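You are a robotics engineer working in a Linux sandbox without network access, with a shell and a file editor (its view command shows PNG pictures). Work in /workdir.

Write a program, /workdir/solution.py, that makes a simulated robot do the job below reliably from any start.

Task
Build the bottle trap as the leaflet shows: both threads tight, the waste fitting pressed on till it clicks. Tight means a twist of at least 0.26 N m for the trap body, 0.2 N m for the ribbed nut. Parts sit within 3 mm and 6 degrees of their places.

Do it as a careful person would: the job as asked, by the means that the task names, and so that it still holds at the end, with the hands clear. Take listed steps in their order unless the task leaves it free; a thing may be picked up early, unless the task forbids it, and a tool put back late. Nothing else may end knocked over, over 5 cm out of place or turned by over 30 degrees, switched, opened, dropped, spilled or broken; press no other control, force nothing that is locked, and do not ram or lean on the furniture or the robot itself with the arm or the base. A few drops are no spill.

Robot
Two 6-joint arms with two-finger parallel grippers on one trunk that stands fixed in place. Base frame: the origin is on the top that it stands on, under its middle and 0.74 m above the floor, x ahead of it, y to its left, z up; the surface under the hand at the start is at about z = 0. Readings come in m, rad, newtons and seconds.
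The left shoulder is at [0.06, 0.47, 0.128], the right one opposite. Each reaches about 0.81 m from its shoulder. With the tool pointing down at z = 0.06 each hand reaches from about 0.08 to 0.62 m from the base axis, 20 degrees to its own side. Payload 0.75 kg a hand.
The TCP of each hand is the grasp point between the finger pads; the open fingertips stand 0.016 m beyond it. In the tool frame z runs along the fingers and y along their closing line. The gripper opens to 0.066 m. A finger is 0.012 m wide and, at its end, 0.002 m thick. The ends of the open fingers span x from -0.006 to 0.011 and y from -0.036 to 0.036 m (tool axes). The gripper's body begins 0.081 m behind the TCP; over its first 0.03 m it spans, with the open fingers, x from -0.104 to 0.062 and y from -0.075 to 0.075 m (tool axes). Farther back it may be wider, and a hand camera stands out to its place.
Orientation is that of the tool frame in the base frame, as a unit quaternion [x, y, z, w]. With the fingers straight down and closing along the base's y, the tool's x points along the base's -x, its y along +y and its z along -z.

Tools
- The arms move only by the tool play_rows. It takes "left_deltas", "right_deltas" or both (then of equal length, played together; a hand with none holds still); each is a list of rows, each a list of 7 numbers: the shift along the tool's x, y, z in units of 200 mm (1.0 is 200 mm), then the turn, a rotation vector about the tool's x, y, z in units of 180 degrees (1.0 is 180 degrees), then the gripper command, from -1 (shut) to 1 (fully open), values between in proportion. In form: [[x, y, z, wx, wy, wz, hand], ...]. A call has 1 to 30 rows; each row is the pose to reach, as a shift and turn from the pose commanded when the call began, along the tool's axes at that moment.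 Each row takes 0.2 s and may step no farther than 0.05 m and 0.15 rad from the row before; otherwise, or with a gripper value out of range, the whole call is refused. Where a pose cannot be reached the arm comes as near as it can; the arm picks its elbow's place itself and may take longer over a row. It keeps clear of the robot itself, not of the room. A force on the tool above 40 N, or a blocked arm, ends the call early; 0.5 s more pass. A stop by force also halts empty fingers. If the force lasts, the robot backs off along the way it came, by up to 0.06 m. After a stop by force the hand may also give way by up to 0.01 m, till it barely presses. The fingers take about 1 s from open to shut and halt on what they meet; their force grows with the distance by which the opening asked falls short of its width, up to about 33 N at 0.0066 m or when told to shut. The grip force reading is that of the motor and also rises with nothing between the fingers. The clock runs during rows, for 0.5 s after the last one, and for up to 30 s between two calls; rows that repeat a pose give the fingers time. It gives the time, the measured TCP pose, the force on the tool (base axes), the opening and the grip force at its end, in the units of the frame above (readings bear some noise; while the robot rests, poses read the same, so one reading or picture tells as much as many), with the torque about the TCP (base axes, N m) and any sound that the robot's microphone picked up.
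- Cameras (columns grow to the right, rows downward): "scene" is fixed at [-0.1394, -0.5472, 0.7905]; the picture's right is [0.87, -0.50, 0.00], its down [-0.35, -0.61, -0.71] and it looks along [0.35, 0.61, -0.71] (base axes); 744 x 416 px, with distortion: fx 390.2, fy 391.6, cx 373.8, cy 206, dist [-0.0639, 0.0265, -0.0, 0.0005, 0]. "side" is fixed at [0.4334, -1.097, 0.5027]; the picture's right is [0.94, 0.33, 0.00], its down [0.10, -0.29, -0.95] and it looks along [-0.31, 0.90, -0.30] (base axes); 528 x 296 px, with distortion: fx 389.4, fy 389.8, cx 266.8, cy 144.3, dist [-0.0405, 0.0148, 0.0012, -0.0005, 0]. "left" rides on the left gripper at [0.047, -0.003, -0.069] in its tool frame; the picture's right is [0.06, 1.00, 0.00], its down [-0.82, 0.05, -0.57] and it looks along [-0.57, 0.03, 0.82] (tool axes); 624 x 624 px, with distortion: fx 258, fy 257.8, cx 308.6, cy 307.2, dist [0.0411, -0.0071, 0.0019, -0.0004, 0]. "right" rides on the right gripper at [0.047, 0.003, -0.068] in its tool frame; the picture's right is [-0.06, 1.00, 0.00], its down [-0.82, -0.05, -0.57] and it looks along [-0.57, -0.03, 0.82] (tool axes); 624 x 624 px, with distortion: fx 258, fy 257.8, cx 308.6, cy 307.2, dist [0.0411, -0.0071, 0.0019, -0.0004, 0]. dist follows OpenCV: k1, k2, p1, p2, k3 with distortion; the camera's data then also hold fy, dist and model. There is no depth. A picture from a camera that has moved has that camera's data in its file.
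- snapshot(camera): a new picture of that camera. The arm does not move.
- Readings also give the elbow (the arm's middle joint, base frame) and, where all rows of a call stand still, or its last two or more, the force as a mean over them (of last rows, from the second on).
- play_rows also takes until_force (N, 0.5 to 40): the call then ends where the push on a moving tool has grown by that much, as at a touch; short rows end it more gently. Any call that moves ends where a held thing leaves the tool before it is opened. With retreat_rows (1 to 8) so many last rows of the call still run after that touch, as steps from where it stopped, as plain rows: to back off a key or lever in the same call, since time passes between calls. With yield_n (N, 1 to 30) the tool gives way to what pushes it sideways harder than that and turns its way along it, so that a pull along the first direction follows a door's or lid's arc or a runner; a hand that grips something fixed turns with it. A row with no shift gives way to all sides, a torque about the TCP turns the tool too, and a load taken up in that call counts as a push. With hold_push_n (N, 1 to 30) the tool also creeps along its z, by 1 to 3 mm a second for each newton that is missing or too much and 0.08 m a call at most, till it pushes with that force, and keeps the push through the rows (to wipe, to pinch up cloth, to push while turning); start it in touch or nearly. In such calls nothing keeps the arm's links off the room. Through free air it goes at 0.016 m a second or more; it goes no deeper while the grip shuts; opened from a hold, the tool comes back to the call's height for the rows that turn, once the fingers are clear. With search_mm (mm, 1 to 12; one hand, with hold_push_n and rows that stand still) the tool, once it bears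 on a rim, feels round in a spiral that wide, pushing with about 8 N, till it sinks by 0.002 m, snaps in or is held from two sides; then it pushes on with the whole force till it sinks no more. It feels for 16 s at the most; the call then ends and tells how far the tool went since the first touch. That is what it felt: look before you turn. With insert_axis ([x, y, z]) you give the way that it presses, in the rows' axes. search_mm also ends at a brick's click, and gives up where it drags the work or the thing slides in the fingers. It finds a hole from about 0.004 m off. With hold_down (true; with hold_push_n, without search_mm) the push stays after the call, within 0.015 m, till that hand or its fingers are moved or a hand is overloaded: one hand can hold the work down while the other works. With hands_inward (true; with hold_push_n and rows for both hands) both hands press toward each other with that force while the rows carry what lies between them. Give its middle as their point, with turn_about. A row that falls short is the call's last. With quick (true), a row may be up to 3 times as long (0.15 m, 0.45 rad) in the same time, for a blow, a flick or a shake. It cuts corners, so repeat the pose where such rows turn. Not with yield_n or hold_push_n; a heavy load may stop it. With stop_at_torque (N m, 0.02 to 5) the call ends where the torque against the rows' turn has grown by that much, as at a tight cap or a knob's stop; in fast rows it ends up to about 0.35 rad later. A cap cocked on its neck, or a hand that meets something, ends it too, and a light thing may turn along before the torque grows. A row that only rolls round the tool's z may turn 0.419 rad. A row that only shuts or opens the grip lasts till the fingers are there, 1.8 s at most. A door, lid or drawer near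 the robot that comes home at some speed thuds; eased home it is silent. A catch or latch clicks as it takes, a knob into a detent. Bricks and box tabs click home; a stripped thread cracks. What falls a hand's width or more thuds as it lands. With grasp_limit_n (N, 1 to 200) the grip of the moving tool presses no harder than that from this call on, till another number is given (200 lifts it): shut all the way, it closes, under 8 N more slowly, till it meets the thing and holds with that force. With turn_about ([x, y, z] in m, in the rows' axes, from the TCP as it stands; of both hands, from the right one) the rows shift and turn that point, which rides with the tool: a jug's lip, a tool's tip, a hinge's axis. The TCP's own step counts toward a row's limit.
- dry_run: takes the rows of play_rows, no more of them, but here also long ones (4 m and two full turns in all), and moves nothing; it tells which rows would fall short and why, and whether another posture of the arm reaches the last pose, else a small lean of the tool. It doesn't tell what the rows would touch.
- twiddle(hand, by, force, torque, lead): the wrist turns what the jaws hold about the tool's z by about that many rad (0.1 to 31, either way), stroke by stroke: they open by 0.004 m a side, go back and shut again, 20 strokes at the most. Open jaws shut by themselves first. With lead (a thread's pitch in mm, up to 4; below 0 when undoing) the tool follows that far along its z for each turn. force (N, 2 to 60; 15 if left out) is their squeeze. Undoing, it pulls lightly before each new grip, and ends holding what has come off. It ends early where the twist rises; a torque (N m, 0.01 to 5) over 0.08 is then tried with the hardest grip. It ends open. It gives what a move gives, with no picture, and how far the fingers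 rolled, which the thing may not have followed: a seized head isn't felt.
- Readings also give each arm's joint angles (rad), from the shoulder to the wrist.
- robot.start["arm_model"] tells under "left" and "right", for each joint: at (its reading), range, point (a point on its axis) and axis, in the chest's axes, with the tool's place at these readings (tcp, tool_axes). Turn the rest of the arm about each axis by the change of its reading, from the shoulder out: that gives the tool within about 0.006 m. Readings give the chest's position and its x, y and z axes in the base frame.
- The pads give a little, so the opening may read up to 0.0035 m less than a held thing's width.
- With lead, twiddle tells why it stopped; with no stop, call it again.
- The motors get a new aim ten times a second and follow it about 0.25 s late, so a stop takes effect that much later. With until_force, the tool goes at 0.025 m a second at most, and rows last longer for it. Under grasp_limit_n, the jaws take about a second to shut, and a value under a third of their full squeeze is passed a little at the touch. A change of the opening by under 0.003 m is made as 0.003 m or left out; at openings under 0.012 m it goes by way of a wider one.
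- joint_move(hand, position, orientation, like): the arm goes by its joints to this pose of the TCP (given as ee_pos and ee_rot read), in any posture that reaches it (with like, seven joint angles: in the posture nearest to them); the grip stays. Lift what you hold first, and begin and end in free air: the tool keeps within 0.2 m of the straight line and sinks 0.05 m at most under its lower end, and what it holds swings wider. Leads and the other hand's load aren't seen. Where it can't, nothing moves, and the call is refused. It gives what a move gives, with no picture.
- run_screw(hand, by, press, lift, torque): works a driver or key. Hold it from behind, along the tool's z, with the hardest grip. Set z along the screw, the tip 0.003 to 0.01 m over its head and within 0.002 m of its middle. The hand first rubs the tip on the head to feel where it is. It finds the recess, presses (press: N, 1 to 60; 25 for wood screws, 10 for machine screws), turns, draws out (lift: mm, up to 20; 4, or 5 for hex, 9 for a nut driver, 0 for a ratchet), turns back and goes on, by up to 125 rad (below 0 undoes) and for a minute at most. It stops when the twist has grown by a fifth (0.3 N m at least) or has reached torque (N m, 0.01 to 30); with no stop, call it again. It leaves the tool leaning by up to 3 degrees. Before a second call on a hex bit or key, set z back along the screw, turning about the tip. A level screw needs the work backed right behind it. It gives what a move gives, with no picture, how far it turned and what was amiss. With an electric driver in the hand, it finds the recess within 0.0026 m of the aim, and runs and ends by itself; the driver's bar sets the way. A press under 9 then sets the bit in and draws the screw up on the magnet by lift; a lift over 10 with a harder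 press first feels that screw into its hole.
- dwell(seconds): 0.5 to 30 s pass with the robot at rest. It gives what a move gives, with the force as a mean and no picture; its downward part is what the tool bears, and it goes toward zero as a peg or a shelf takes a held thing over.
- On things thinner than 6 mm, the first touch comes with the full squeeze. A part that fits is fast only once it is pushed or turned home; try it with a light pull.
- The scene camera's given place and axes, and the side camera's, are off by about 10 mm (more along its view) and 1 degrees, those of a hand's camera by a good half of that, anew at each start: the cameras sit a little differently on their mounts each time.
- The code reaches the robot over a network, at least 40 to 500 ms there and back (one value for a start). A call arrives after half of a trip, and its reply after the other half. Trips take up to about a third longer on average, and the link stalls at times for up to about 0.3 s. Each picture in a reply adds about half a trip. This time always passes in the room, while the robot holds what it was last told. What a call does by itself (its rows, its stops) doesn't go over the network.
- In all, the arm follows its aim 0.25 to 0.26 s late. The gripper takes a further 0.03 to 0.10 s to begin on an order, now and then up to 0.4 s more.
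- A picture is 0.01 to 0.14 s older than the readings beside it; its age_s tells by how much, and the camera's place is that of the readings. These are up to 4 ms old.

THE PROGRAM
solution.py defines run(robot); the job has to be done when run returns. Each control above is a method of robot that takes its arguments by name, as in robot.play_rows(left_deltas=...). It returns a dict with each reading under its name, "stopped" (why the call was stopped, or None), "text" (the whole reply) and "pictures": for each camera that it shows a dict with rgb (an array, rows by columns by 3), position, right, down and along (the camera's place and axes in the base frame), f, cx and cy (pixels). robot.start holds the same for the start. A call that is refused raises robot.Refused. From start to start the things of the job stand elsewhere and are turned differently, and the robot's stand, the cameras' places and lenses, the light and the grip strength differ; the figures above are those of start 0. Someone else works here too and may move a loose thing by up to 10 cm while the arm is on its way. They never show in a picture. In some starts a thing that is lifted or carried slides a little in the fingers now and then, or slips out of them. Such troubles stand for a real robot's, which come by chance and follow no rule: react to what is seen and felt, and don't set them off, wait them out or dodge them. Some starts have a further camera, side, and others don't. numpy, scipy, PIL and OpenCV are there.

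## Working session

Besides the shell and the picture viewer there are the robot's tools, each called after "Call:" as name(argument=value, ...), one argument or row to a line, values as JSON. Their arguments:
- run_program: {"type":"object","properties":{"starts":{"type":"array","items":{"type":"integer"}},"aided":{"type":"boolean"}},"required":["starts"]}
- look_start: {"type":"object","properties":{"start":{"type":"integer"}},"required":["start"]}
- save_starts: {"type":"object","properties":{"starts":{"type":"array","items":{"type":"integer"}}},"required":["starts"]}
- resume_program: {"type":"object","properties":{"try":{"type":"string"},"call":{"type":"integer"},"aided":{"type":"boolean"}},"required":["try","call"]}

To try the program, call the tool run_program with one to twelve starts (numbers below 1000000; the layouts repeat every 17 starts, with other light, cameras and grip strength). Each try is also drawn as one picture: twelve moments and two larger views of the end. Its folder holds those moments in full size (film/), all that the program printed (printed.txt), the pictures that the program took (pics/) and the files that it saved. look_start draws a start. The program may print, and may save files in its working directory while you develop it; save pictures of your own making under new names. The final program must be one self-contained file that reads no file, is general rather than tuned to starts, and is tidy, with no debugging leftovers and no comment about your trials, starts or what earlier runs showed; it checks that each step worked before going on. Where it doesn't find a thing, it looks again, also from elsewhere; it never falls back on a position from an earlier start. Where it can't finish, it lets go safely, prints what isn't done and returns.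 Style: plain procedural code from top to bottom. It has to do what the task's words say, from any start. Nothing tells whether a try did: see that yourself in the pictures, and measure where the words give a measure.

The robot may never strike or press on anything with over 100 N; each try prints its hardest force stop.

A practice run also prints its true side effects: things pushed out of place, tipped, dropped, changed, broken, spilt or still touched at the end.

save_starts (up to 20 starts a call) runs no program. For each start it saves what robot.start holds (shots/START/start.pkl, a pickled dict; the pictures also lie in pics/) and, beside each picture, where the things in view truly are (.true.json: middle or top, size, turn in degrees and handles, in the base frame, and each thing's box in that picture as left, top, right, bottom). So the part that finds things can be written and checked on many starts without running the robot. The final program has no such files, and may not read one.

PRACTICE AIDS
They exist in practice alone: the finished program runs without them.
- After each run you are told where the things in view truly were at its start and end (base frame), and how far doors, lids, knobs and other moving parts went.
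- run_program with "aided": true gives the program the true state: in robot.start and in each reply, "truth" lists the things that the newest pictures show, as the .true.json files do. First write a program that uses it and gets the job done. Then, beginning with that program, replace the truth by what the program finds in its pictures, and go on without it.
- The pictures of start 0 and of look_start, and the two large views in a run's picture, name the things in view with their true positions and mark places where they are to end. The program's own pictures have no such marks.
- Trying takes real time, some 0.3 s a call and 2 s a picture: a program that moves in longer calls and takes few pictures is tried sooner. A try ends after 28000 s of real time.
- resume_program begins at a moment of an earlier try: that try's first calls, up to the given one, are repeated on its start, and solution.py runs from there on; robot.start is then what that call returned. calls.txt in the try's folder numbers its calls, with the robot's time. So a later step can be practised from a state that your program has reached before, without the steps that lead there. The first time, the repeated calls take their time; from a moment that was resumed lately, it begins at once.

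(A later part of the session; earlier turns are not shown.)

```bash
cd /workdir; cat dev/job.py
```

```text
# ---------------------------------------------------------------- taking and carrying

PAD = np.array([0.003, 0.0, 0.008])
GENTLE = 1.0

# How a part is taken along its axis: the TCP's height over its base, and the width that the fingers meet.
GRIPS = {'cup': (0.036, 0.056), 'ring': (0.017, 0.003), 'body': (0.081, 0.0386), 'tube': (0.095, 0.0322),
         'washer': (0.0187, 0.003), 'nut': (0.02, 0.049), 'fitting': (0.044, 0.056), 'strainer': (0.027, 0.013)}
# How it is taken aslant: the pads' height over its base, and that width.
WAISTS = {'cup': (0.026, 0.056), 'ring': (0.0035, 0.055), 'body': (0.0745, 0.0386), 'tube': (0.1, 0.0322),
          'washer': (0.004, 0.038), 'nut': (0.016, 0.049), 'fitting': (0.044, 0.056), 'strainer': (0.024, 0.013)}


def grips(name, slanted):
    """Ways to take a part: the tool's axes, the point of the tool that goes to a station on the part's axis, that station, the width.

    Along its axis a rubber ring is taken by its wall, so that it stays round.
    """
    piece = name if name != 'stack' else 'body' if 'body' in S['stack'] else 'cup'
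    axes, level, ways = axes_along(S['things'][name][:3, 2]), S['stack'].get(piece, 0.0), []
    points = [np.array([0.0035, side * (GIRTH[name] - 0.0017), 0]) for side in (-1, 1)] if name in HUE else [np.zeros(3)]
    for yaw in np.radians(np.arange(0, 360, 10)):
        ways += [(axes @ down(yaw), point, level + GRIPS[piece][0], GRIPS[piece][1]) for point in points]
        for pitch in np.radians([*range(-170, -10, 10), *range(20, 180, 10)]) if slanted else []:
            R = axes @ down(yaw, pitch)
            if abs(R[2, 1]) < 0.36:
                point = np.array([0.0035 - 0.005 * R[2, 0], 0, 0.013]) if name in HUE else PAD
                ways.append((R, point, level + WAISTS[piece][0], WAISTS[piece][1]))
    return [way for way in ways if way[0][2, 2] < -0.62]


def footing(name, T):
    """The frame, in the tool's, by which a part held at T is set down: as upright as the hand allows, or else on its side."""
    if T[2, 2] < -0.97:
        return T
    across, outside, hand = np.cross(T[:3, 2], -UP), carry(T, shell(name)), hand_points(WIDE)
    rights_itself = 0.6 * np.arctan2(2 * GIRTH.get(name, GIRTH['cup']), HEIGHT[name])
    for tilt in [*np.arange(0, rights_itself, 0.05), np.pi / 2]:
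        R = turn(tilt * across / np.linalg.norm(across)) @ T[:3, :3]
        low = (outside @ R[:, 2]).min()
        if R[2, 2] < -0.15 and (hand @ R[:, 2]).min() > low + 0.004:
            break
    middle = carry(T, UP * HEIGHT[name] / 2 * (tilt > 1))
    return frame(middle + R[:, 2] * (low - middle @ R[:, 2]), R)


def approach(name, way, margin=None):
    """Where the TCP takes a part in this way; with a margin, where the fingertips are still that far from the part."""
    T, (R, point, station, _) = S['things'][name], way
    p = carry(T, UP * station) - R @ point
    if margin is None:
        return p
    return p - R[:, 2] * (max(((p - carry(T, shell(name))) @ R[:, 2]).max() + 0.016, 0) + margin)


def best_grip(hand, name, slanted=False, movable=()):
    """The way to take a part that leaves the hand most room, if any is in reach, and what is in the way even so."""
    T, options = S['things'][name], []
    for way in grips(name, slanted):
        R, width = way[0], way[3]
        place, along = frame(approach(name, way), R), R[:, 2] @ T[:3, 2] < -0.99
        points, spread = carry(place, hand_points(0.016 if width < 0.005 else WIDE)), carry(place, hand_points(WIDE))
        room = gaps(np.vstack([points, spread - 0.03 * R[:, 2], spread - 0.06 * R[:, 2], points + 0.04 * UP]))
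        own, leaflet = room.pop(name), room.pop('leaflet')
        below = min(points[:, 2].min() - ground(T[:3, 3])[2], off_ridges(points))
        if below < -0.003 or (own < 0.001 and not along):
            continue
        held = np.linalg.inv(place) @ T
        cost = sum(min(max(0.02 - gap, 0) + 5 * max(0.004 - gap, 0), 0.02 if part in movable else 1) for part, gap in room.items())
        cost += 0.4 * max(0.02 - leaflet, 0) + 2 * max(0.005 - below, 0)
        cost += 0.002 * abs(wrap(np.arctan2(-R[1, 0], -R[0, 0]) - bearing(hand, T[:3, 3])))
        cost += (0.012 + 0.02 * abs(R[2, 1])) * (not along) + 0.01 * max(R[2, 2] + 0.92, 0)
        cost += 0.07 * np.arccos(min(footing(name, held)[:3, 2] @ held[:3, 2], 1))
        cost += 0.01 * sum(part == name and np.abs(np.diag(R.T @ tried)).min() > 0.93 for part, tried in S['tried'])
        options.append((cost, place, way, min(room, key=room.get) if min(room.values()) < 0.002 else None))
    options = (option for option in sorted(options, key=lambda option: option[0]) if reachable(hand, option[1][:3, 3], option[2][0]))
    for _, (cost, place, way, blocker) in zip(range(30), options):
        if route(hand, place[:3, 3], way[0], 0.04) and route(hand, approach(name, way, 0.024), way[0]):
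            R = way[0]; print('   grip', hand, name, 'yaw', round(np.degrees(wrap(np.arctan2(-R[1, 0], -R[0, 0]) - bearing(hand, T[:3, 3])))), 'z', R[:, 2], 'pitch', round(np.degrees(np.arccos(min(-R[:, 2] @ T[:3, 2], 1)))), 'cost', mm(cost), blocker)  #D
            return way, blocker
    return None, None


def pinched(hand):
    """Whether the hand holds a rubber ring across, which squashes it out of the shape by which it is known."""
    return S['held'][hand][0] in HUE and opening(hand) > 0.02


def grasp(hand, name, way):
    """Take a part in this way and lift it."""
    need(way, f'the {hand} hand cannot get at the {name}')
    R, point, station, width = way
    S['tried'].append((name, R))
    fingers(hand, WIDE)
    travel(hand, approach(name, way, 0.024), R)
    view = look(hand)
    sight(name, view)
    need(not missing([view], name), f'something beside the {name} has been moved')
    line(hand, approach(name, way, 0.008), R)
    sight(name, look(hand), 0.003)
    fingers(hand, 0.016 if width < 0.005 else WIDE)
    line(hand, approach(name, way), R, 0.004)
    settle(hand, point, carry(S['things'][name], UP * station))
    T = np.linalg.inv(frame(*pose(hand))) @ S['things'][name]
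    T[1, 3] += point[1] - carry(T, UP * station)[1]
    shut(hand, GENTLE if name in HUE else 200)
    rep(hand, 'shut')  #D
    need(-0.007 < opening(hand) - width < 0.004, f'the fingers did not meet the {name}')
    S['held'][hand] = name, T
    del S['things'][name]
    rise(hand, 0.03)
    need(pinched(hand) or inspect(hand, look(hand)), f'the {name} is not in the fingers')
    S['tried'] = []


def tool_for(hand, target, yaw=0.0):
    """The tool's pose that stands the held part on the target."""
    T = footing(*S['held'][hand])
    R = down(bearing(hand, target[:3, 3]) + yaw)
    axis = R @ T[:3, 2]
    R = turn(np.cross(axis, target[:3, 2]) / np.sinc(np.arccos(min(axis @ target[:3, 2], 1)) / np.pi)) @ R
    return target[:3, 3] - R @ T[:3, 3], R


def free_place(hand, wish):
    """A bare spot near the wish, and the hand's yaw, for standing the held part with room all round.

    The stack stays where both hands reach it, its outlet pointing away from the hand that is to steady it.
    """
    name, T = S['held'][hand]
    points, spots, options = burden(hand, WIDE), [], []
    for spot in lattice(np.arange(0.065, 0.29, 0.02), np.arange(-0.34, 0.35, 0.02), [0.0]).reshape(-1, 3):
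        spot = ground(spot)
        low, high = clearance(spot[None] + UP * 0.02), clearance(spot[None] + UP * 0.13)
        room = min(low - (0.085 if name == 'tube' else 0.045), high - 0.075, 0.025)
        if off_ridges(spot[None] + UP * 0.005) > 0.038 and (name not in ('cup', 'stack') or abs(spot[1]) < 0.07):
            spots.append((room, 0.06 * np.linalg.norm(spot - wish), spot))
    for room, remote, spot in sorted(spots, key=lambda entry: entry[1] - entry[0])[:60]:
        for yaw in np.radians(np.arange(-160, 161, 20)):
            p, R = tool_for(hand, frame(spot), yaw)
            outlet, cost = R @ T[:3, 0], remote + 0.003 * abs(yaw)
            if name == 'stack' and 'body' in S['stack']:
                cost = remote + 0.03 * abs(wrap(np.arctan2(outlet[1], outlet[0]) - bearing(S['holder'], spot)))
            there = carry(frame(p, R), points)
            options.append((cost - min(clearance(there), room) + 3 * max(0.003 - off_ridges(there), 0), spot, yaw))
    options = (option for option in sorted(options, key=lambda option: option[0]) if reachable(hand, *tool_for(hand, frame(option[1]), option[2])))
    for _, (cost, spot, yaw) in zip(range(40), options):
        if route(hand, *tool_for(hand, frame(spot), yaw), 0.05):
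            print('   place', name, mm(spot), round(np.degrees(yaw)), 'cost', mm(cost))  #D
            return spot, yaw
    raise RuntimeError(f'there is no room to set the {name} down')


def let_go(hand):
    """Open the fingers, no wider than the place of the part allows."""
    name, _ = S['held'].pop(hand)
    fingers(hand, opening(hand) + 0.012 if name in ('ring', 'washer', 'strainer') else WIDE)


def set_down(hand, wish):
    """Stand the held part on a free spot near the wish and lift the hand off it."""
    spot, yaw = free_place(hand, wish)
    travel(hand, *tool_for(hand, frame(spot + UP * 0.015), yaw))
    if not pinched(hand):
        inspect(hand, look(hand))
    name, T = S['held'][hand]
    line(hand, *tool_for(hand, frame(spot + UP * 0.003), yaw), 0.003)
    sink(hand, placed(hand, footing(name, T)[:3, 3])[0][2] - spot[2] + 0.001)
    T = frame(*pose(hand)) @ T
    S['things'][name] = T if T[2, 2] < 0.5 else upright(frame(np.r_[T[:2, 3], spot[2]], T[:3, :3]))
    if name in ('cup', 'stack'):
        S['bench'] = spot
    let_go(hand)
    rise(hand, max(spot[2] + HEIGHT[name] + 0.03 - pose(hand)[0][2], 0.03))


def shift(name, wish, clearings=2):
    """Take a part however it lies, after moving aside others that are in the way, and stand it near the wish."""
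    withdraw()
    first, movable = nearest_hand(S['things'][name][:3, 3] + [0, np.sign(wish[1]) * 0.08, 0]), GRIPS if clearings else ()
    for hand in (first, other(first)):
        park(other(hand))
        way, blocker = best_grip(hand, name, True, movable)
        if blocker in movable:
            shift(blocker, BENCH + [0.1, SIDE[hand] * 0.2, 0], 0)
            return shift(name, wish, clearings - 1)
        if way:
            break
    grasp(hand, name, way)
    set_down(hand, wish)


def make_ready(hand, name):
    """See to it that a part stands where this hand can take it from above, out of the other's way."""
    for _ in range(3):
        if S['steady'] is None:
            park(other(hand))
        way, blocker = best_grip(hand, name)
        aside = SIDE[hand] * (S['things'][name][1, 3] - S['bench'][1]) > 0.07 or 'tube' not in S['stack']
        if way and aside and not blocker:
            return
        shift(name, BENCH + [0.06, SIDE[hand] * (0.2 if 'tube' in S['stack'] else 0.1), 0])


def recover(name):
    """Find what has gone, and bring the stack back where it has been moved or has fallen; if it fell apart, begin anew."""
    sought = set()
    while set(S['lost']) - sought:
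        part = min(set(S['lost']) - sought, key=lambda part: part != 'stack')
        sought.add(part)
        seek(part)
    threaded = S['stack'].get('body', 1) < THREADED
    if S['stack'] and not threaded and ('stack' in S['lost'] or on_stack(0)[2, 2] < 0.9):
        for part in S['stack']:
            lose(part, S['bench'])
        S['things'].pop('stack', None)
        S['lost'].pop('stack', None)
        S.update(stack={}, step=1)
        raise RuntimeError('the stack has fallen apart')
    for part in ('stack', name):
        need(part not in S['lost'], f'the {part} is nowhere to be seen')
    if S['stack'] and not S['steady'] and 'nut' not in S['stack'] and (threaded or 'body' not in S['stack']):
        if on_stack(0)[2, 2] < 0.997 or np.linalg.norm(on_stack(0)[:3, 3] - S['bench']) > 0.03:
            shift('stack', BENCH)


# ---------------------------------------------------------------- holding the stack still

def lookout(hand, p):
    """The pose, drawn in toward the shoulder, from which the hand swings level to face this place."""
    R = down(bearing(hand, p))
    return np.r_[SHOULDER[hand][:2] - 0.15 * R[:2, 0], 0.27], R


def steady(hand, T, height, tilt):
    """Take the stack, which has the pose T, from the side and this high above its base."""
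    def room(R):
        points = carry(frame(carry(T, UP * height), R), hand_points(WIDE))
        return min(clearance(points, 'stack'), clearance(points - 0.06 * R[:, 2], 'stack'), 0.015)

    p = carry(T, UP * height)
    R = max((down(bearing(hand, p) + yaw, np.pi / 2 - tilt) for yaw in (0, 0.15, -0.15, 0.3, -0.3, 0.45, -0.45)), key=room)
    fingers(hand, WIDE)
    travel(hand, *lookout(hand, p))
    S['steady'] = hand
    swing(hand, posture(hand, p - 0.13 * R[:, 2] + UP * 0.05, R))
    line(hand, p - 0.055 * R[:, 2], R, 0.015)
    view = look(hand)
    P, share = locate('stack', [T], view, (0.006, 0.006, 0.003), (0.002, 0.002, 0.002, 0.01, 0.01, 0.1), around('stack', view))
    print('   side', mm(P[:3, 3]), 'moved', mm(P[:3, 3] - T[:3, 3]), 'tilt', np.degrees(P[:2, 2]).round(1), round(share, 2), 'room', mm(room(R)))  #D
    if share < SEEN and 'stack' in S['things']:
        lose('stack', T[:3, 3])
    need(share >= SEEN, 'the stack is not where it was')
    p = carry(P, UP * height)
    line(hand, p, R, 0.008)
    for _ in range(5):
        at, J = placed(hand)
        miss = (p - at) @ R[:, 1]
        if abs(miss) < 0.0006:
            break
        nudge(hand, np.eye(6)[3] * miss / (J[:, 3] @ R[:, 1]))
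    press(hand, 0)
    print('   side miss', mm((p - placed(hand)[0]) @ R))  #D
    shut(hand)
    rep(hand, 'steady')  #D
    need(0.048 < opening(hand) < 0.06, 'the fingers did not meet the stack')


def withdraw():
    """Take the steadying hand off the stack."""
    hand = S['steady']
    if hand:
        fingers(hand, WIDE)
        p, R = pose(hand)
        spare = np.linalg.norm((p - SHOULDER[hand])[:2]) - 0.35
        if spare > 0.08:
            line(hand, p - 0.05 * R[:, 2], R, 0.01)
        if spare > 0.02:
            line(hand, p - spare * R[:, 2] + UP * 0.05, R)
        swing(hand, posture(hand, *lookout(hand, p)))
        S['steady'] = None
        if 'stack' in S['things']:
            S['things']['stack'] = upright(S['things']['stack'])
        park(hand)


# ---------------------------------------------------------------- putting parts on

STROKE = 2.85
LEAD = 0.003 / (2 * np.pi)
THREADED = 0.0435
TIGHT = 0.58


def offer(hand, level, yaw):
    """Look at the held part and at the stack together, and line the part up just above this level."""
    above = HEIGHT['stack'] + 0.014
    p, R = tool_for(hand, on_stack(above), yaw)
    travel(hand, p - R[:, 0] * 0.045, R)
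    view = look(hand)
    need(inspect(hand, view), f'the {S["held"][hand][0]} is not in the fingers')
    sight('stack', view)
    line(hand, *tool_for(hand, on_stack(above - 0.002), yaw))
    line(hand, *tool_for(hand, on_stack(level + 0.004), yaw), 0.004)
    settle(hand, S['held'][hand][1][:3, 3], on_stack(level)[:3, 3], 0.003, 0.0004)


def wriggle(hand, top):
    """Work a rubber ring over the stack's top: first the side that the fingers hold, and then, circling, the rest."""
    name, T = S['held'][hand]
    across = pose(hand)[1][:2, :2] * [0.001, 0.001 * np.sign(T[1, 3])]
    for share, *offset in ((0, 0, -1.2), (0.5, 0.9, -0.3), (0, 0.4, 0.7), (0, -0.7, 0.5), (0, -0.7, -0.6), (0, 0, -1.0),
                           (0.9, -0.9, -0.3), (0, -0.4, 0.7), (0, 0.7, 0.5), (0, 0.3, -0.3), (0, 0, 0.9), (0, 0, 0.4)):
        if share:
            sink(hand, placed(hand, T[:3, 3])[0][2] - top[2] + share * (GRIPS[name][0] - 0.016))
        p, J = placed(hand, T[:3, 3])
        nudge(hand, np.r_[0, 0, 0, np.linalg.solve(J[:2, 3:5], top[:2] + across @ offset - p[:2]), 0])
        d = placed(hand, T[:3, 3])[0] - top; print('   wriggle', offset, np.linalg.solve(across, d[:2]).round(1), mm(d[2])); S.get('watch', int)()  #D


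def insert(hand):
    """Lower the held part onto the stack until it rests there."""
    name = S['held'][hand][0]
    entry, rest, _ = LEVELS[name]
    yaw = SIDE[hand] * np.pi / 2 * ('body' in S['stack'])

    def over(level):
        return placed(hand, S['held'][hand][1][:3, 3])[0][2] - on_stack(level)[2, 3]

    for _ in range(3):
        offer(hand, entry, yaw)
        tell(name, 'cup', 'tube')  #D
        if name in HUE:
            return wriggle(hand, on_stack(entry)[:3, 3])
        short = sink(hand, over(max(rest, entry - 0.008)))
        print('   entered', mm(short), mm(over(rest)))  #D
        if short < 0.003 and over(rest) > 0.002:
            line(hand, *tool_for(hand, on_stack(rest), yaw), 0.004)
            sink(hand, over(rest))
        print('   rests', mm(over(rest))); rep(hand)  #D
        if over(rest) < 0.003:
            return
        line(hand, *tool_for(hand, on_stack(HEIGHT['stack'] + 0.012), yaw), 0.004)
    raise RuntimeError(f'the {name} does not go on')


def bring(name):
    """Put a part on the stack, unless it is there already, and keep hold of it; gives the hand.

    The hand beside the trap's tray does the first parts, and then steadies the stack for the other.
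    """
    early = name in ('ring', 'body', 'tube')
    hand = S['holder'] if early else other(S['holder'])
    recover(name)
    if name not in S['stack']:
        make_ready(hand, name)
    if not S['steady']:
        park(other(hand))
        if not early:
            park(hand)
            steady(S['holder'], on_stack(0), 0.085, 0.0)
            press(S['holder'], 3)
    if name not in S['stack']:
        grasp(hand, name, best_grip(hand, name)[0])
        insert(hand)
        seated(name, frame(*pose(hand)) @ S['held'][hand][1], LEVELS[name][1 + (name in HUE)])
    return hand


def hover(hand, yaw=0.0):
    """Lift the hand off the stack and look down on it."""
    if hand in S['held']:
        let_go(hand)
    p = on_stack(HEIGHT['stack'] + 0.03)[:3, 3]
    if np.linalg.norm((p - pose(hand)[0])[:2]) < 0.04 and p[2] > pose(hand)[0][2] + 0.003:
        rise(hand, p[2] - pose(hand)[0][2])
    fingers(hand, WIDE)
    travel(hand, p, down(bearing(hand, p) + yaw))
    view = look(hand)
    sight('stack', view)
    return view


def confirm(hand, name, tolerance=0.0025):
    """Check by sight, from several sides if need be, that a part is home; one that isn't on the stack is lost.

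    A rubber ring may stop short, since the next part drives it home.
    """
    entry, _, home = LEVELS[name]
    seen = False
    for yaw in (0.0, 1.2, -1.2):
        P, share = gauge(name, hover(hand, yaw), 0.008)
        tell(name, 'cup')  #D
        seen |= share > SEEN
        if share > SEEN and home - tolerance < P[2, 3] - on_stack(0)[2, 3] < (entry - 0.003 if name in HUE else home + tolerance):
            return join(name, home)
    if name in HUE or not seen:
        join(name, None)
        lose(name, on_stack(0)[:3, 3])
    raise RuntimeError(f'the {name} is not home')


def regrip(hand, name):
    """Take the load off a part on the stack, let go, roll back, and take it again on its axis."""
    if S['held'].pop(hand, None) is None and S['grip'][hand] > -1:
        hover(hand)
        line(hand, on_stack(S['stack'][name] + GRIPS[name][0])[:3, 3], pose(hand)[1], 0.005)
    press(hand, 0)
    ease(hand)
    fingers(hand, WIDE)
    roll(hand, -STROKE - joints(hand)[5])
    P, share = gauge(name, look(hand), 0.003, 0.008 if name == 'body' else 0.004)
    need(share > SEEN, f'the {name} is not on its thread')
    if name == 'body':
        S['things']['stack'][:2, 3] = P[:2, 3]
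    seated(name, P, np.clip(P[2, 3] - on_stack(0)[2, 3], *LEVELS[name][:0:-1]))
    settle(hand, np.zeros(3), np.r_[P[:2, 3], on_stack(S['stack'][name] + GRIPS[name][0])[2, 3]])
    shut(hand)
    need(-0.006 < opening(hand) - GRIPS[name][1] < 0.004, f'the fingers did not meet the {name}')


def tighten(hand, name, new_stroke):
    """Turn the part in the fingers, in small steps near its seat, until the twist has risen to TIGHT or the fingers slip."""
    free, firm = (S['stack'][name] - LEVELS[name][2] - 0.001) / LEAD, 0.0
    while free > -15:
        if joints(hand)[5] > STROKE - 0.05:
            new_stroke()
        step = min(max(free, 0.1), 1.0, STROKE - joints(hand)[5]) if twist(hand) < 0.2 else 0.04
        roll(hand, step)
        free -= step
        firm = firm + step if twist(hand) > 0.36 else 0.0
        print(f'{free:.2f}:{twist(hand):.2f}', end=' ')  #D
        if twist(hand) > TIGHT or firm > 0.35:
            print()  #D
            join(name, LEVELS[name][2])
            return press(hand, 0)
    raise RuntimeError(f'the {name} does not come tight')


# ---------------------------------------------------------------- the leaflet's steps

def place_cup():
    recover('cup')
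    for _ in range(3):
        T = S['things']['cup']
        if T[2, 2] > 0.997 and (np.abs(T[:3, 3] - S['bench']) < [0.018, 0.03, 0.003]).all() and off_ridges(T[None, :3, 3]) > 0.035:
            S['things']['stack'] = S['things'].pop('cup')
            S['bench'] = T[:3, 3].copy()
            return join('cup', 0.0)
        shift('cup', BENCH)
    raise RuntimeError('the cup does not stand between the hands')


def drop_in(name):
    confirm(bring(name), name)


def screw_on_body():
    """Run the body down against the table's grip on the cup, then lift both and tighten with the other hand on the cup."""
    hand = bring('body')
    if S['held'].pop(hand, None) is None:
        regrip(hand, 'body')
    for _ in range(5):
        if S['stack']['body'] > THREADED:
            press(hand, 17)
            angle = STROKE - joints(hand)[5]
            roll(hand, angle)
            rep(hand, 'rolled'); tell('body', 'cup')  #D
            S['things']['stack'][:3, :3] = turn(-UP * angle) @ S['things']['stack'][:3, :3]
            regrip(hand, 'body')
    need(S['stack']['body'] < THREADED, 'the body does not take the thread')
    S['held'][hand] = 'stack', np.linalg.inv(frame(*pose(hand))) @ S['things'].pop('stack')
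    rise(hand, 0.07)
    press(hand, 0)
    steady(other(hand), frame(*pose(hand)) @ S['held'][hand][1], 0.017, 0.1)

    def new_stroke():
        fingers(other(hand), WIDE)
        roll(hand, -STROKE - joints(hand)[5])
        shut(other(hand))

    tighten(hand, 'body', new_stroke)
    tell('body', 'cup')  #D
    withdraw()
    outlet = S['held'][hand][1][:2, 0]
    S['held'][hand] = 'stack', frame(UP * (LEVELS['body'][2] + GRIPS['body'][0]), down(np.arctan2(outlet[1], outlet[0]) + np.pi))
    need(inspect(hand, look(hand)), 'the stack is not in the fingers')
    set_down(hand, BENCH)
    confirm(hand, 'body', 0.002)


def screw_on_nut():
    hand = bring('nut')

    def new_stroke():
        regrip(hand, 'nut')
        press(hand, 4)

    new_stroke()
    tighten(hand, 'nut', new_stroke)
    fingers(hand, WIDE)
    confirm(hand, 'nut', 0.002)


def press_on_fitting():
    """Push on the fitting's flange with both fingertips until it clicks."""
    hand = bring('fitting')
    P, share = gauge('fitting', hover(hand), 0.004, 0.002)
    if share < SEEN:
        return confirm(hand, 'fitting')
    tips, flange, R = np.array([0.004, 0.0, 0.016]), carry(P, UP * (HEIGHT['fitting'] - 0.001)), pose(hand)[1]
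    fingers(hand, 0.047)
    line(hand, flange + UP * 0.005 - R @ tips, R, 0.004)
    settle(hand, tips, flange, 0.004)
    sink(hand, 0.004)
    for force in range(5, 41, 4):
        if not S['snapped']:
            press(hand, force)
            rep(hand, f'push {force}')  #D
    press(hand, 0)
    need(S['snapped'], 'the fitting does not click')
    confirm(hand, 'fitting')


def stand_back():
    """Take the steadying hand away, see that the trap stands as it should, and clear the other hand too."""
    withdraw()
    recover('stack')
    confirm(other(S['holder']), 'strainer')
    back_off()


def back_off():
    """Bring both hands, empty, to their parking places, setting down what they carry."""
    if any(name == 'stack' for name, _ in S['held'].values()):
        withdraw()
    for hand in sorted(set(HANDS) - {S['steady']}, key=lambda hand: abs(pose(hand)[0][1])):
        name = S['held'].get(hand, [None])[0]
        if name in S['stack']:
            let_go(hand)
        elif not name and S['grip'][hand] == -1:
            fingers(hand, WIDE if opening(hand) > 0.005 else 0.014)
        near = 'stack' in S['things'] and np.linalg.norm(pose(hand)[0][:2] - S['things']['stack'][:2, 3]) < 0.06
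        lift = (HEIGHT['stack'] + 0.012 if near else 0.04) - carry(frame(*pose(hand)), burden(hand, WIDE))[:, 2].min()
        if lift > 0:
            rise(hand, lift)
        p, R = pose(hand)
        if gaps(carry(frame(p, R), burden(hand, WIDE)))['mast'] < 0:
            line(hand, p + 0.04 * np.r_[p[:2], 0] / np.linalg.norm(p[:2]), R)
        if hand in S['held']:
            if opening(hand) > 0.0015 or inspect(hand, look(hand)):
                set_down(hand, BENCH + [0.04, SIDE[hand] * 0.2, 0] if name != 'stack' else BENCH)
            else:
                lose(S['held'].pop(hand)[0], pose(hand)[0])
        fingers(hand, WIDE)
        park(hand)
    withdraw()


def wake(robot):
    S.update(robot=robot, now=robot.start, aim={}, adrift=set(HANDS), grip=dict.fromkeys(HANDS, 1.0), snapped=False, seeks=0, step=0,
             cal={hand: np.zeros(15) for hand in HANDS}, things={}, lost={}, held={}, stack={}, steady=None, tried=[], bench=BENCH)
    learn_mounts(robot.start)


STEPS = [('finding the parts', survey), ('the cup', place_cup), ('the sealing ring', lambda: drop_in('ring')),
         ('the trap body', screw_on_body), ('the dip tube', lambda: drop_in('tube')), ('the washer', lambda: drop_in('washer')),
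         ('the ribbed nut', screw_on_nut), ('the waste fitting', press_on_fitting), ('the strainer', lambda: drop_in('strainer')),
         ('the last check', stand_back)]


def attempt(action):
    """Do something; tells whether it went well."""
    try:
        action()
    except (RuntimeError, ValueError, LookupError, S['robot'].Refused) as trouble:
        print('Trouble:', trouble)
        TROUBLE(trouble)  #D
        return False
    return True


def run(robot):
    wake(robot)
    troubles = 0
    while S['step'] < len(STEPS):
        if attempt(STEPS[S['step']][1]):
            S['step'] += 1
            checkpoint(str(S['step'] - 1))  #D
            continue
        troubles += 1
        if not any(attempt(back_off) for _ in range(3)) or troubles > PATIENCE:
            print('Not done:', ', '.join(words for words, _ in STEPS[S['step']:]))
            return
    print('The bottle trap is built.')
```

```bash
cd /workdir; cat dev/room.py
```

```text
# ---------------------------------------------------------------- getting about

SIDE = {'left': 1, 'right': -1}
BENCH = np.array([0.165, 0.0, 0.0])
WIDE = 0.066
GIRTH = {name: 1e-3 * max(r for r, _ in section) for name, section in SECTIONS.items()}


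def box(x, y, z):
    steps = [np.linspace(*span, max(2, int((span[1] - span[0]) / 0.014) + 1)) for span in (x, y, z)]
    return np.array(np.meshgrid(*steps)).reshape(3, -1).T


def hand_points(width):
    """Points on the fingers, the gripper's body, the cameras and the wrist, in the tool's frame."""
    tip = np.array([[-0.002, 0, 0.016], [0.009, 0, 0.016], [-0.002, 0.003, 0.016], [0.009, 0.003, 0.016]])
    knuckle = np.array([[-0.027, 0.005, -0.05], [0.03, 0.005, -0.05], [-0.02, 0.032, -0.05], [0.03, 0.032, -0.05]])
    finger = np.vstack([np.linspace(tip, knuckle, 8).reshape(-1, 3), box((-0.025, 0.028), (0.005, 0.036), (-0.08, -0.05))])
    finger += [0, width / 2, 0]
    return np.vstack([finger, finger * [1, -1, 1], box((-0.035, 0.035), (-0.075, 0.075), (-0.11, -0.081)),
                      box((-0.104, -0.04), (-0.024, 0.024), (-0.13, -0.09)), box((0.035, 0.064), (-0.02, 0.02), (-0.09, -0.063)),
                      box((-0.035, 0.035), (-0.035, 0.035), (-0.23, -0.125))])


def shell(name):
    """Points on a part's walls."""
    angles, points = np.radians(np.arange(0, 360, 30)), []
    for piece, inner in PIECES[name]:
        section = 1e-3 * np.array(SECTIONS[piece], float)
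        for a, b in zip(section, np.roll(section, -1, 0)):
            for r, z in np.linspace(a, b, 1 + int(abs(b[1] - a[1]) / 0.02), endpoint=False):
                points.append(carry(inner, np.c_[r * np.cos(angles), r * np.sin(angles), np.full(12, z)]))
    return np.vstack(points)


def burden(hand, width):
    """Points on the hand and on what it holds, in the tool's frame."""
    if hand not in S['held']:
        return hand_points(width)
    name, T = S['held'][hand]
    return np.vstack([hand_points(width), carry(T, shell(name))])


def beyond(lengths):
    """How far the nearest point stays from a body, given by how much each lies beyond its sides."""
    return (np.linalg.norm(np.maximum(lengths, 0), axis=1) + np.minimum(lengths.max(1), 0)).min()


def gaps(points):
    """How far these points stay from the mast, from the places where the leaflet may lean, and from each part."""
    x, y, z = points.T
    found = {'mast': (np.hypot(x, y) - np.where(z < 0.1, 0.05, 0.03)).min(),
             'leaflet': np.maximum(0.2 + 0.4 * z - np.abs(x - 0.115), np.abs(y) - 0.34).min()}
    for name, T in S['things'].items():
        for piece, inner in PIECES[name]:
            x, y, z = carry(np.linalg.inv(T @ inner), points).T
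            gap = beyond(np.c_[np.hypot(x, y) - GIRTH[piece], np.abs(z - HEIGHT[piece] / 2) - HEIGHT[piece] / 2])
            found[name] = min(gap, found.get(name, gap))
    return found


def clearance(points, but=None):
    return min(gap for name, gap in gaps(points).items() if name != but)


def off_ridges(points):
    """How far these points stay from the trays' rims, ribs and pegs."""
    return min(beyond(np.abs(carry(np.linalg.inv(T), points)) - size) for T, size in S['ridges'])


def ground(p):
    """The point of the table or of a tray's floor under this place."""
    return np.r_[p[:2], FLOOR * (off_trays(p) < 0)]


def arm_points(hand):
    """Points round an arm's links and on its hand, as it stands."""
    T = frame(*pose(hand))
    links = np.linspace([SHOULDER[hand], S['now'][hand + '_elbow']], [S['now'][hand + '_elbow'], carry(T, -LINKS[5])], 12)
    sleeve = 0.045 * np.r_[np.eye(3), -np.eye(3)]
    return np.vstack([(links.reshape(-1, 1, 3) + sleeve).reshape(-1, 3), carry(T, burden(hand, opening(hand)))])


def off_trays(p):
    """How far a place lies outside the trays (below 0 on one of them)."""
    return min((np.abs(carry(np.linalg.inv(T), p)[:2]) - TRAY[:2]).max() for T in S['trays'].values())


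def reachable(hand, p, R):
    q = posture(hand, p, R)
    return bool((q > LIMITS[0]).all() and (q < LIMITS[1]).all() and np.linalg.norm(truly(hand, q)[0] - p) < 1e-4)


def passable(hand, path):
    """Whether the arm can follow this path of joint readings clear of the robot itself."""
    sync(hand)
    rows = np.array(rows_for(hand, path)[hand + '_deltas'])
    for before, row in zip(rows, rows[1:]):
        if np.linalg.norm(row[3:6] - before[3:6]) > 1:
            row[3:6] *= 1 - 2 / np.linalg.norm(row[3:6])
    text = call('dry_run', **{hand + '_deltas': rows.tolist()})['text']
    if 'fall short' in text: print('   dry', mm(truly(hand, path[-1])[0]), text[:38], text[text.find('('):][:120])  #D
    return 'fall short' not in text


def route(hand, p, R, lift=0.0):
    """A way up, across and down by at least lift to a pose, as postures; None where there is none.

    It goes no higher than it takes to pass clear of the parts, and round the mast if need be.
    """
    if not (reachable(hand, p, R) and reachable(hand, p + UP * lift, R)):
        return None
    p0, R0 = pose(hand)
    points, neighbour = burden(hand, opening(hand)), cKDTree(arm_points(other(hand)))

    def margins(path):
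        swept = np.vstack([carry(frame(*truly(hand, q)[:2]), points) for q in path])
        apart = neighbour.query(swept, distance_upper_bound=0.05)[0].min()
        return np.array([swept[:, 2].min() - 0.015, apart - 0.015, *gaps(swept).values()])

    def across(way):
        return np.vstack([np.linspace(a, b, 24 // (len(way) - 1) + 1)[:-1] for a, b in zip(way, way[1:])] + way[-1:])

    first, last, ways = joints(hand), posture(hand, p, R), []
    wanted = np.minimum(np.minimum(margins([first]), margins([last])) - 0.003, 0.022)
    wanted[4:] = 0.018
    a, b = first, posture(hand, p + UP * lift, R)
    for height in np.arange(min(p0[2], p[2], 0.3), 0.31, 0.015):
        ends = [np.r_[end[:2], max(end[2], height)] for end in (p0, p + UP * lift)]
        higher = solve(hand, ends[0], R0, a)
        if np.abs(higher - a).max() < 0.3 and np.linalg.norm(truly(hand, higher)[0] - ends[0]) < 1e-4:
            a = higher
        if reachable(hand, ends[1], R):
            b = posture(hand, ends[1], R)
        middle, axes, _ = truly(hand, (a + b) / 2)
        hubs = [np.array([0.2, np.clip(y, -0.25, 0.25), middle[2]]) for y in (middle[1], max(p0[1], p[1], key=abs))]
        for detour in [[], *([posture(hand, hub, axes)] for hub in hubs if reachable(hand, hub, axes))]:
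            way = [a, *detour, b]
            lack = np.maximum(wanted - margins(across(way)), 0) * np.where(np.arange(len(wanted)) == 2, 0.5, 1)
            ways.append((lack.max() + 0.015 * height + 0.001 * len(detour), lack, way))
            if lack[2] < 0.001:
                break
        if lack.max() < 0.002:
            break
    for _, lack, way in sorted(ways, key=lambda option: option[0])[:3]:
        if passable(hand, [(first + way[0]) / 2, *across(way), (way[-1] + last) / 2, last]):
            if lack.max() > 0.006: print('   route', hand, len(way), 'lack', mm(lack), mm(p), 'height', mm(truly(hand, way[0])[0][2]))  #D
            return [*way, last]
    return None


def travel(hand, p, R, way=None):
    way = way or route(hand, p, R)
    need(way, f'a place is beyond the {hand} arm')
    top, axes, _ = truly(hand, way[0])
    if top[2] > pose(hand)[0][2] + 0.001:
        line(hand, top, axes)
    for q in way[1:-1]:
        swing(hand, q)
    if truly(hand, way[-2])[0][2] > p[2] + 0.001:
        line(hand, p, R)


def visit(hand, p, yaw=0.0, pitch=0.0, lean=0.0):
    """Go to a place above the parts, if it can be reached; the angles are in degrees, yaw counted from the arm's bearing."""
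    p = np.array(p, float)
    R = down(bearing(hand, p) + SIDE[hand] * np.radians(yaw), np.radians(pitch), SIDE[hand] * np.radians(lean))
    way = clearance(carry(frame(p, R), hand_points(WIDE)), 'leaflet') > 0.012 and route(hand, p, R)
    if way:
        travel(hand, p, R, way)
    return bool(way)


def park(hand):
    p = np.array([0.2, SIDE[hand] * 0.45, 0.3])
    if np.linalg.norm(pose(hand)[0] - p) > 0.02:
        travel(hand, p, down(bearing(hand, p)))


def views_from(hand, spot, stations):
    """Look from each station: x and y (to the hand's own side) from the spot, height, and the angles of visit."""
    return [look(hand) for x, y, z, *angles in stations if visit(hand, [spot[0] + x, spot[1] + SIDE[hand] * y, z], *angles)]


# ---------------------------------------------------------------- keeping track of the parts

SURE, SEEN = 0.45, 0.32

# Levels of a part's base on the stack: where it has to be lined up, where it is let go, and where it is home.
LEVELS = {'ring': (0.048, 0.047, 0.036), 'body': (0.048, 0.046, 0.04), 'tube': (0.118, 0.049, 0.0482),
          'washer': (0.1732, 0.171, 0.1207), 'nut': (0.154, 0.112, 0.1055), 'fitting': (0.1732, 0.1535, 0.151),
          'strainer': (0.195, 0.1815, 0.181)}


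def calibrate_on_tray(hand):
    """Calibrate one arm on the tray beside it; gives the views, a picture of the fingers alone and the tray's pose."""
    views = views_from(hand, [0.14, SIDE[hand] * 0.23], [(0, 0, 0.28, 0), (0, 0, 0.26, -85), (0, 0, 0.26, 85)])
    need(views, f'the {hand} hand does not get above its tray')
    tray = max((find_tray(view) for view in views), key=lambda guess: guess[0])[1]
    views += views_from(hand, tray[:2, 3], [(0.02, -0.03, 0.2, 165, -10), (-0.02, 0.09, 0.2, 0, 15), (0.07, 0.02, 0.21, 0, 0, -25),
                                            (-0.06, 0.02, 0.21, 0, 0, 25), (0, -0.04, 0.24, 0, -25), (0, -0.17, 0.2, 0)])
    shadow = {hand: dict(views[0], rgb=np.uint8(np.sort([view['rgb'] for view in views], 0)[-3:].mean(0)))}
    calibrate([], shadow, {}, [45, 30, 15, 8, 4, 2])
    guesses = [find_tray(view) for view in views[:3]]
    best = int(np.argmax([match for match, _ in guesses]))
    views.insert(0, views.pop(best))
    tray = {hand: guesses[best][1]}
    for count in (1, 2, 3, 4, 6, len(views)):
        calibrate(views[:count], shadow, tray, [30, 20, 10, 4] if count < 4 else [15, 6, 3])
    park(hand)
    return views, shadow, tray


def note_ridges():
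    """Keep, as boxes, the trays' rims, the ribs on which the rubber rings lie and the peg on which the tube stands."""
    S['ridges'] = [(T @ frame(side * TRAY[:3] * axis), np.where(axis, 0.003, TRAY[:3]))
                   for T in S['trays'].values() for side in (-0.98, 0.98) for axis in np.eye(3)[:2]]
    for name, size in (('ring', (0.007, 0.036, RIB)), ('washer', (0.007, 0.026, RIB)), ('tube', (0.013, 0.013, 0.018))):
        T = S['things'].get(name)
        if T is not None and T[2, 2] > 0.9 and off_trays(T[:3, 3]) < 0:
            S['ridges'].append((frame(T[:3, 3] * [1, 1, 0], S['trays'][nearest_hand(T[:3, 3])][:3, :3]), size))


def survey():
    """Calibrate both arms and find all parts."""
    views, shadows, trays = [], {}, {}
    S.update(things={}, lost={}, cal={hand: np.zeros(15) for hand in HANDS})
    for hand in HANDS:
        rise(hand, max(0.3 - pose(hand)[0][2], 0))
    for hand in HANDS:
        park(hand)
    for hand in HANDS:
        seen, shadow, tray = calibrate_on_tray(hand)
        views += seen
        shadows.update(shadow)
        trays.update(tray)
    calibrate(views, shadows, trays, [15, 8, 4, 2])
    for name in ('ring', 'washer', 'nut', 'cup', 'tube', 'fitting', 'body', 'strainer'):
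        T, share = find(name, views, S['things'])
        print('  found', name, mm(T[:3, 3]), round(T[2, 2], 2), round(share, 2))  #D
        if share > SURE:
            S['things'][name] = T
        else:
            lose(name, BENCH)
    for hand in HANDS:
        views += views_from(hand, S['things'].get('cup', frame(BENCH))[:2, 3], [
            (0, 0.01, 0.22, 0), (0.02, 0, 0.14, 90), (0.02, 0, 0.14, -90), (0, 0.02, 0.13, 0), (0, 0.05, 0.17, 0, 30), (0, 0.01, 0.19, 165)])
        park(hand)
    things = {**trays, **S['things']}
    shares = calibrate(views, shadows, things, [6, 3, 2])
    S['trays'], S['things'] = {hand: things.pop(hand) for hand in HANDS}, things
    S['holder'] = nearest_hand(sum((T[:3, 3] * (1 if name in ('ring', 'body', 'tube') else -1) for name, T in things.items() if name != 'cup'), BENCH))
    note_ridges()
    print('  shares', np.round(np.percentile([s for s in shares if s], [10, 50, 90]), 2))  #D
    need(np.median([share for share in shares if share]) > SURE, 'the cameras do not agree on the trays')


def lose(name, place):
    S['things'].pop(name, None)
    S['lost'][name] = place


def nearest_hand(p):
    return HANDS[int(p[1] < 0)]


def on_stack(level):
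    return S['things']['stack'] @ frame(UP * level)


def seek(name):
    """Look for a part that has gone, first round its last place and then all over the table; it may have dropped into its seat."""
    views, last = [], S['lost'].pop(name)
    S['seeks'] += 1
    skew, high = 17 * (S['seeks'] % 3 - 1), 0.22 + max(HEIGHT.get('stack', 0) - 0.165, 0)
    for spot in (last, BENCH + [0, 0.04, 0], BENCH - [0, 0.04, 0], *(T[:3, 3] for T in S['trays'].values())):
        hand = nearest_hand(spot)
        spot = np.clip(spot[:2], [0.13, -0.3], [0.22, 0.3])
        views += views_from(hand, spot, [(0, 0.03, high + 0.03, skew), (0.03, 0.03, high + 0.02, 80 + skew), (0, 0.08, high, skew, 20),
                                         (0.03, 0.03, high + 0.02, skew - 80), (0, -0.02, high + 0.03, skew, -25), (0.04, 0.05, high, 150)])
        park(hand)
        if views:
            missing(views)
        seat = [on_stack(LEVELS[name][1])] if 'stack' in S['things'] and name in LEVELS else []
        T, share = find(name, views[-12:], S['things'], seat)
        print('  sought', name, mm(T[:3, 3]), round(T[2, 2], 2), round(share, 2), len(views)); tell(name)  #D
        if share < SURE:
            continue
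        at = carry(np.linalg.inv(on_stack(0)), T[:3, 3]) if seat else np.ones(3)
        if np.hypot(*at[:2]) < 0.004 and T[2, 2] > 0.95 and LEVELS[name][2] - 0.004 < at[2] < LEVELS[name][0] - 0.001:
            return seated(name, T, at[2])
        S['things'][name] = T
        return
    lose(name, BENCH)


def around(name, view):
    """The parts that may hide this one in the view."""
    held = [(part, frame(*pose(hand)) @ T) for hand, (part, T) in S['held'].items()]
    return [(part, T) for part, T in [*S['things'].items(), *held] if part != name]


def sight(name, view, span=0.008):
    """Put a part's place right by this view."""
    T = S['things'][name]
    if name == 'stack' and S['steady']:
        spread = [0.002, 0.002, 0.0005, 0.015, 0.015, 0.1]
    elif T[2, 2] < 0.997:
        spread = [0.002, 0.002, 0.001, 0.04, 0.04, 0.06]
    else:
        spread = [0.002, 0.002, 0.0005, 0, 0, 0.1 * (name in ('body', 'stack'))]
    P, share = locate(name, [T], view, (span, span, 0), spread, around(name, view))
    print('   sight', name, mm(P[:3, 3]), 'moved', mm(P[:3, 3] - T[:3, 3]), 'tilt', np.degrees(P[:2, 2]).round(1), round(share, 2))  #D
    if share < SEEN:
        lose(name, T[:3, 3])
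    need(share >= SEEN, f'the {name} is not where it was')
    S['things'][name] = P


def missing(views, but=None):
    """The parts that should show in these views and don't; they count as lost from now on."""
    gone = []
    for name, T in S['things'].items():
        view = clearest(views, carry(T, UP * HEIGHT[name] / 2), 1)[0]
        eye, others = np.linalg.inv(camera(view)), around(name, view)
        if name == but or (name == 'stack' and S['steady']) or np.linalg.norm(carry(eye, T[:3, 3])) > 0.35:
            continue
        if len(part_outline(view, name, eye @ T, [(part, eye @ P) for part, P in others])[1]) > 60:
            share = refine(name, T, [view], (0.002, 0.002, 0.001, 0, 0, 0), others=others)[1]
            if share < 0.4: print('   doubt', name, round(share, 2))  #D
            if share < 0.2:
                gone.append(name)
    for name in gone:
        lose(name, S['things'][name][:3, 3])
    return gone


def inspect(hand, view):
    """See how the part sits in the fingers, which squeeze a rubber ring's wall and make it oval; tells whether it is there."""
    name, T = S['held'][hand]
    shapes, span, spread = [T], (0.004, 0.004, 0.004), (0.002, 0.002, 0.002, 0.05, 0.05, 0.05)
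    if name in HUE:
        shapes = [np.diag([1, squeeze, 1, 1]) @ T for squeeze in np.arange(1.0, 0.69, -0.02)]
        span, spread = (0.003, 0, 0), (0.002, 0.0003, 0.0005, 0, 0, 0)
    P, share = locate(name, shapes, view, span, spread, held=True)
    if share < SURE + 0.1:
        pivots = [frame(PAD) @ frame(0, turn([0, angle, 0])) @ frame(-PAD) for angle in np.arange(-0.45, 0.5, 0.1)]
        slid, more = locate(name, [pivot @ shape for pivot in pivots for shape in shapes[::2]], view,
                            (0.006, span[1] / 2, 0.003 if name in HUE else 0.008), (*spread[:4], 0.05, spread[5]), held=True)
        if more > share + 0.1:
            P, share = slid, more
    if name in HUE:
        print('   squeeze', round(np.linalg.norm(P[1, :3]), 2), end='')  #D
        P[1] = T[1]
    print('   held', name, mm(P[:3, 3]), 'tilt', np.degrees(P[:2, 2]).round(1), 'moved', mm(P[:3, 3] - T[:3, 3]), 'w', opening(hand), round(share, 2))  #D
    if share >= SEEN:
        S['held'][hand] = name, P
    return share >= SEEN


def join(name, level):
    """Count the part as a piece of the stack, with its base at this level; with None, no longer."""
    S['stack'] = {part: z for part, z in {**S['stack'], name: level}.items() if z is not None}
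    PIECES['stack'] = [(piece, frame(UP * z) @ inner) for part, z in S['stack'].items() for piece, inner in PIECES[part]]
    HEIGHT['stack'] = max(z + HEIGHT[part] for part, z in S['stack'].items())


def seated(name, T, level):
    """The same for a part that has the pose T; the body's outlet tells how the stack is turned."""
    if name == 'body':
        S['things']['stack'][:3, :3] = upright(T)[:3, :3]
    join(name, level)


def rest_of_stack(name):
    return [(part, on_stack(level)) for part, level in S['stack'].items() if part != name]


def gauge(name, view, span=0.004, aside=0.0):
    """The pose of one piece of the stack, fitted by itself, and the share of its outline that was found."""
    T, others = on_stack(S['stack'][name]), rest_of_stack(name)
    free, tilt = 0.0004 + aside / 2, 0.03 * (name in HUE)
    P, share = locate(name, [T], view, (aside, aside, span), (free, free, 0.003, tilt, tilt, 0.1 * (name == 'body')), others)
    print('   gauge', name, mm(P[:3, 3]), 'moved', mm(P[:3, 3] - T[:3, 3]), round(share, 2), name in HUE and tint(name, P, [view], others))  #D
    return P, share * (name not in HUE or tint(name, P, [view], others))
```

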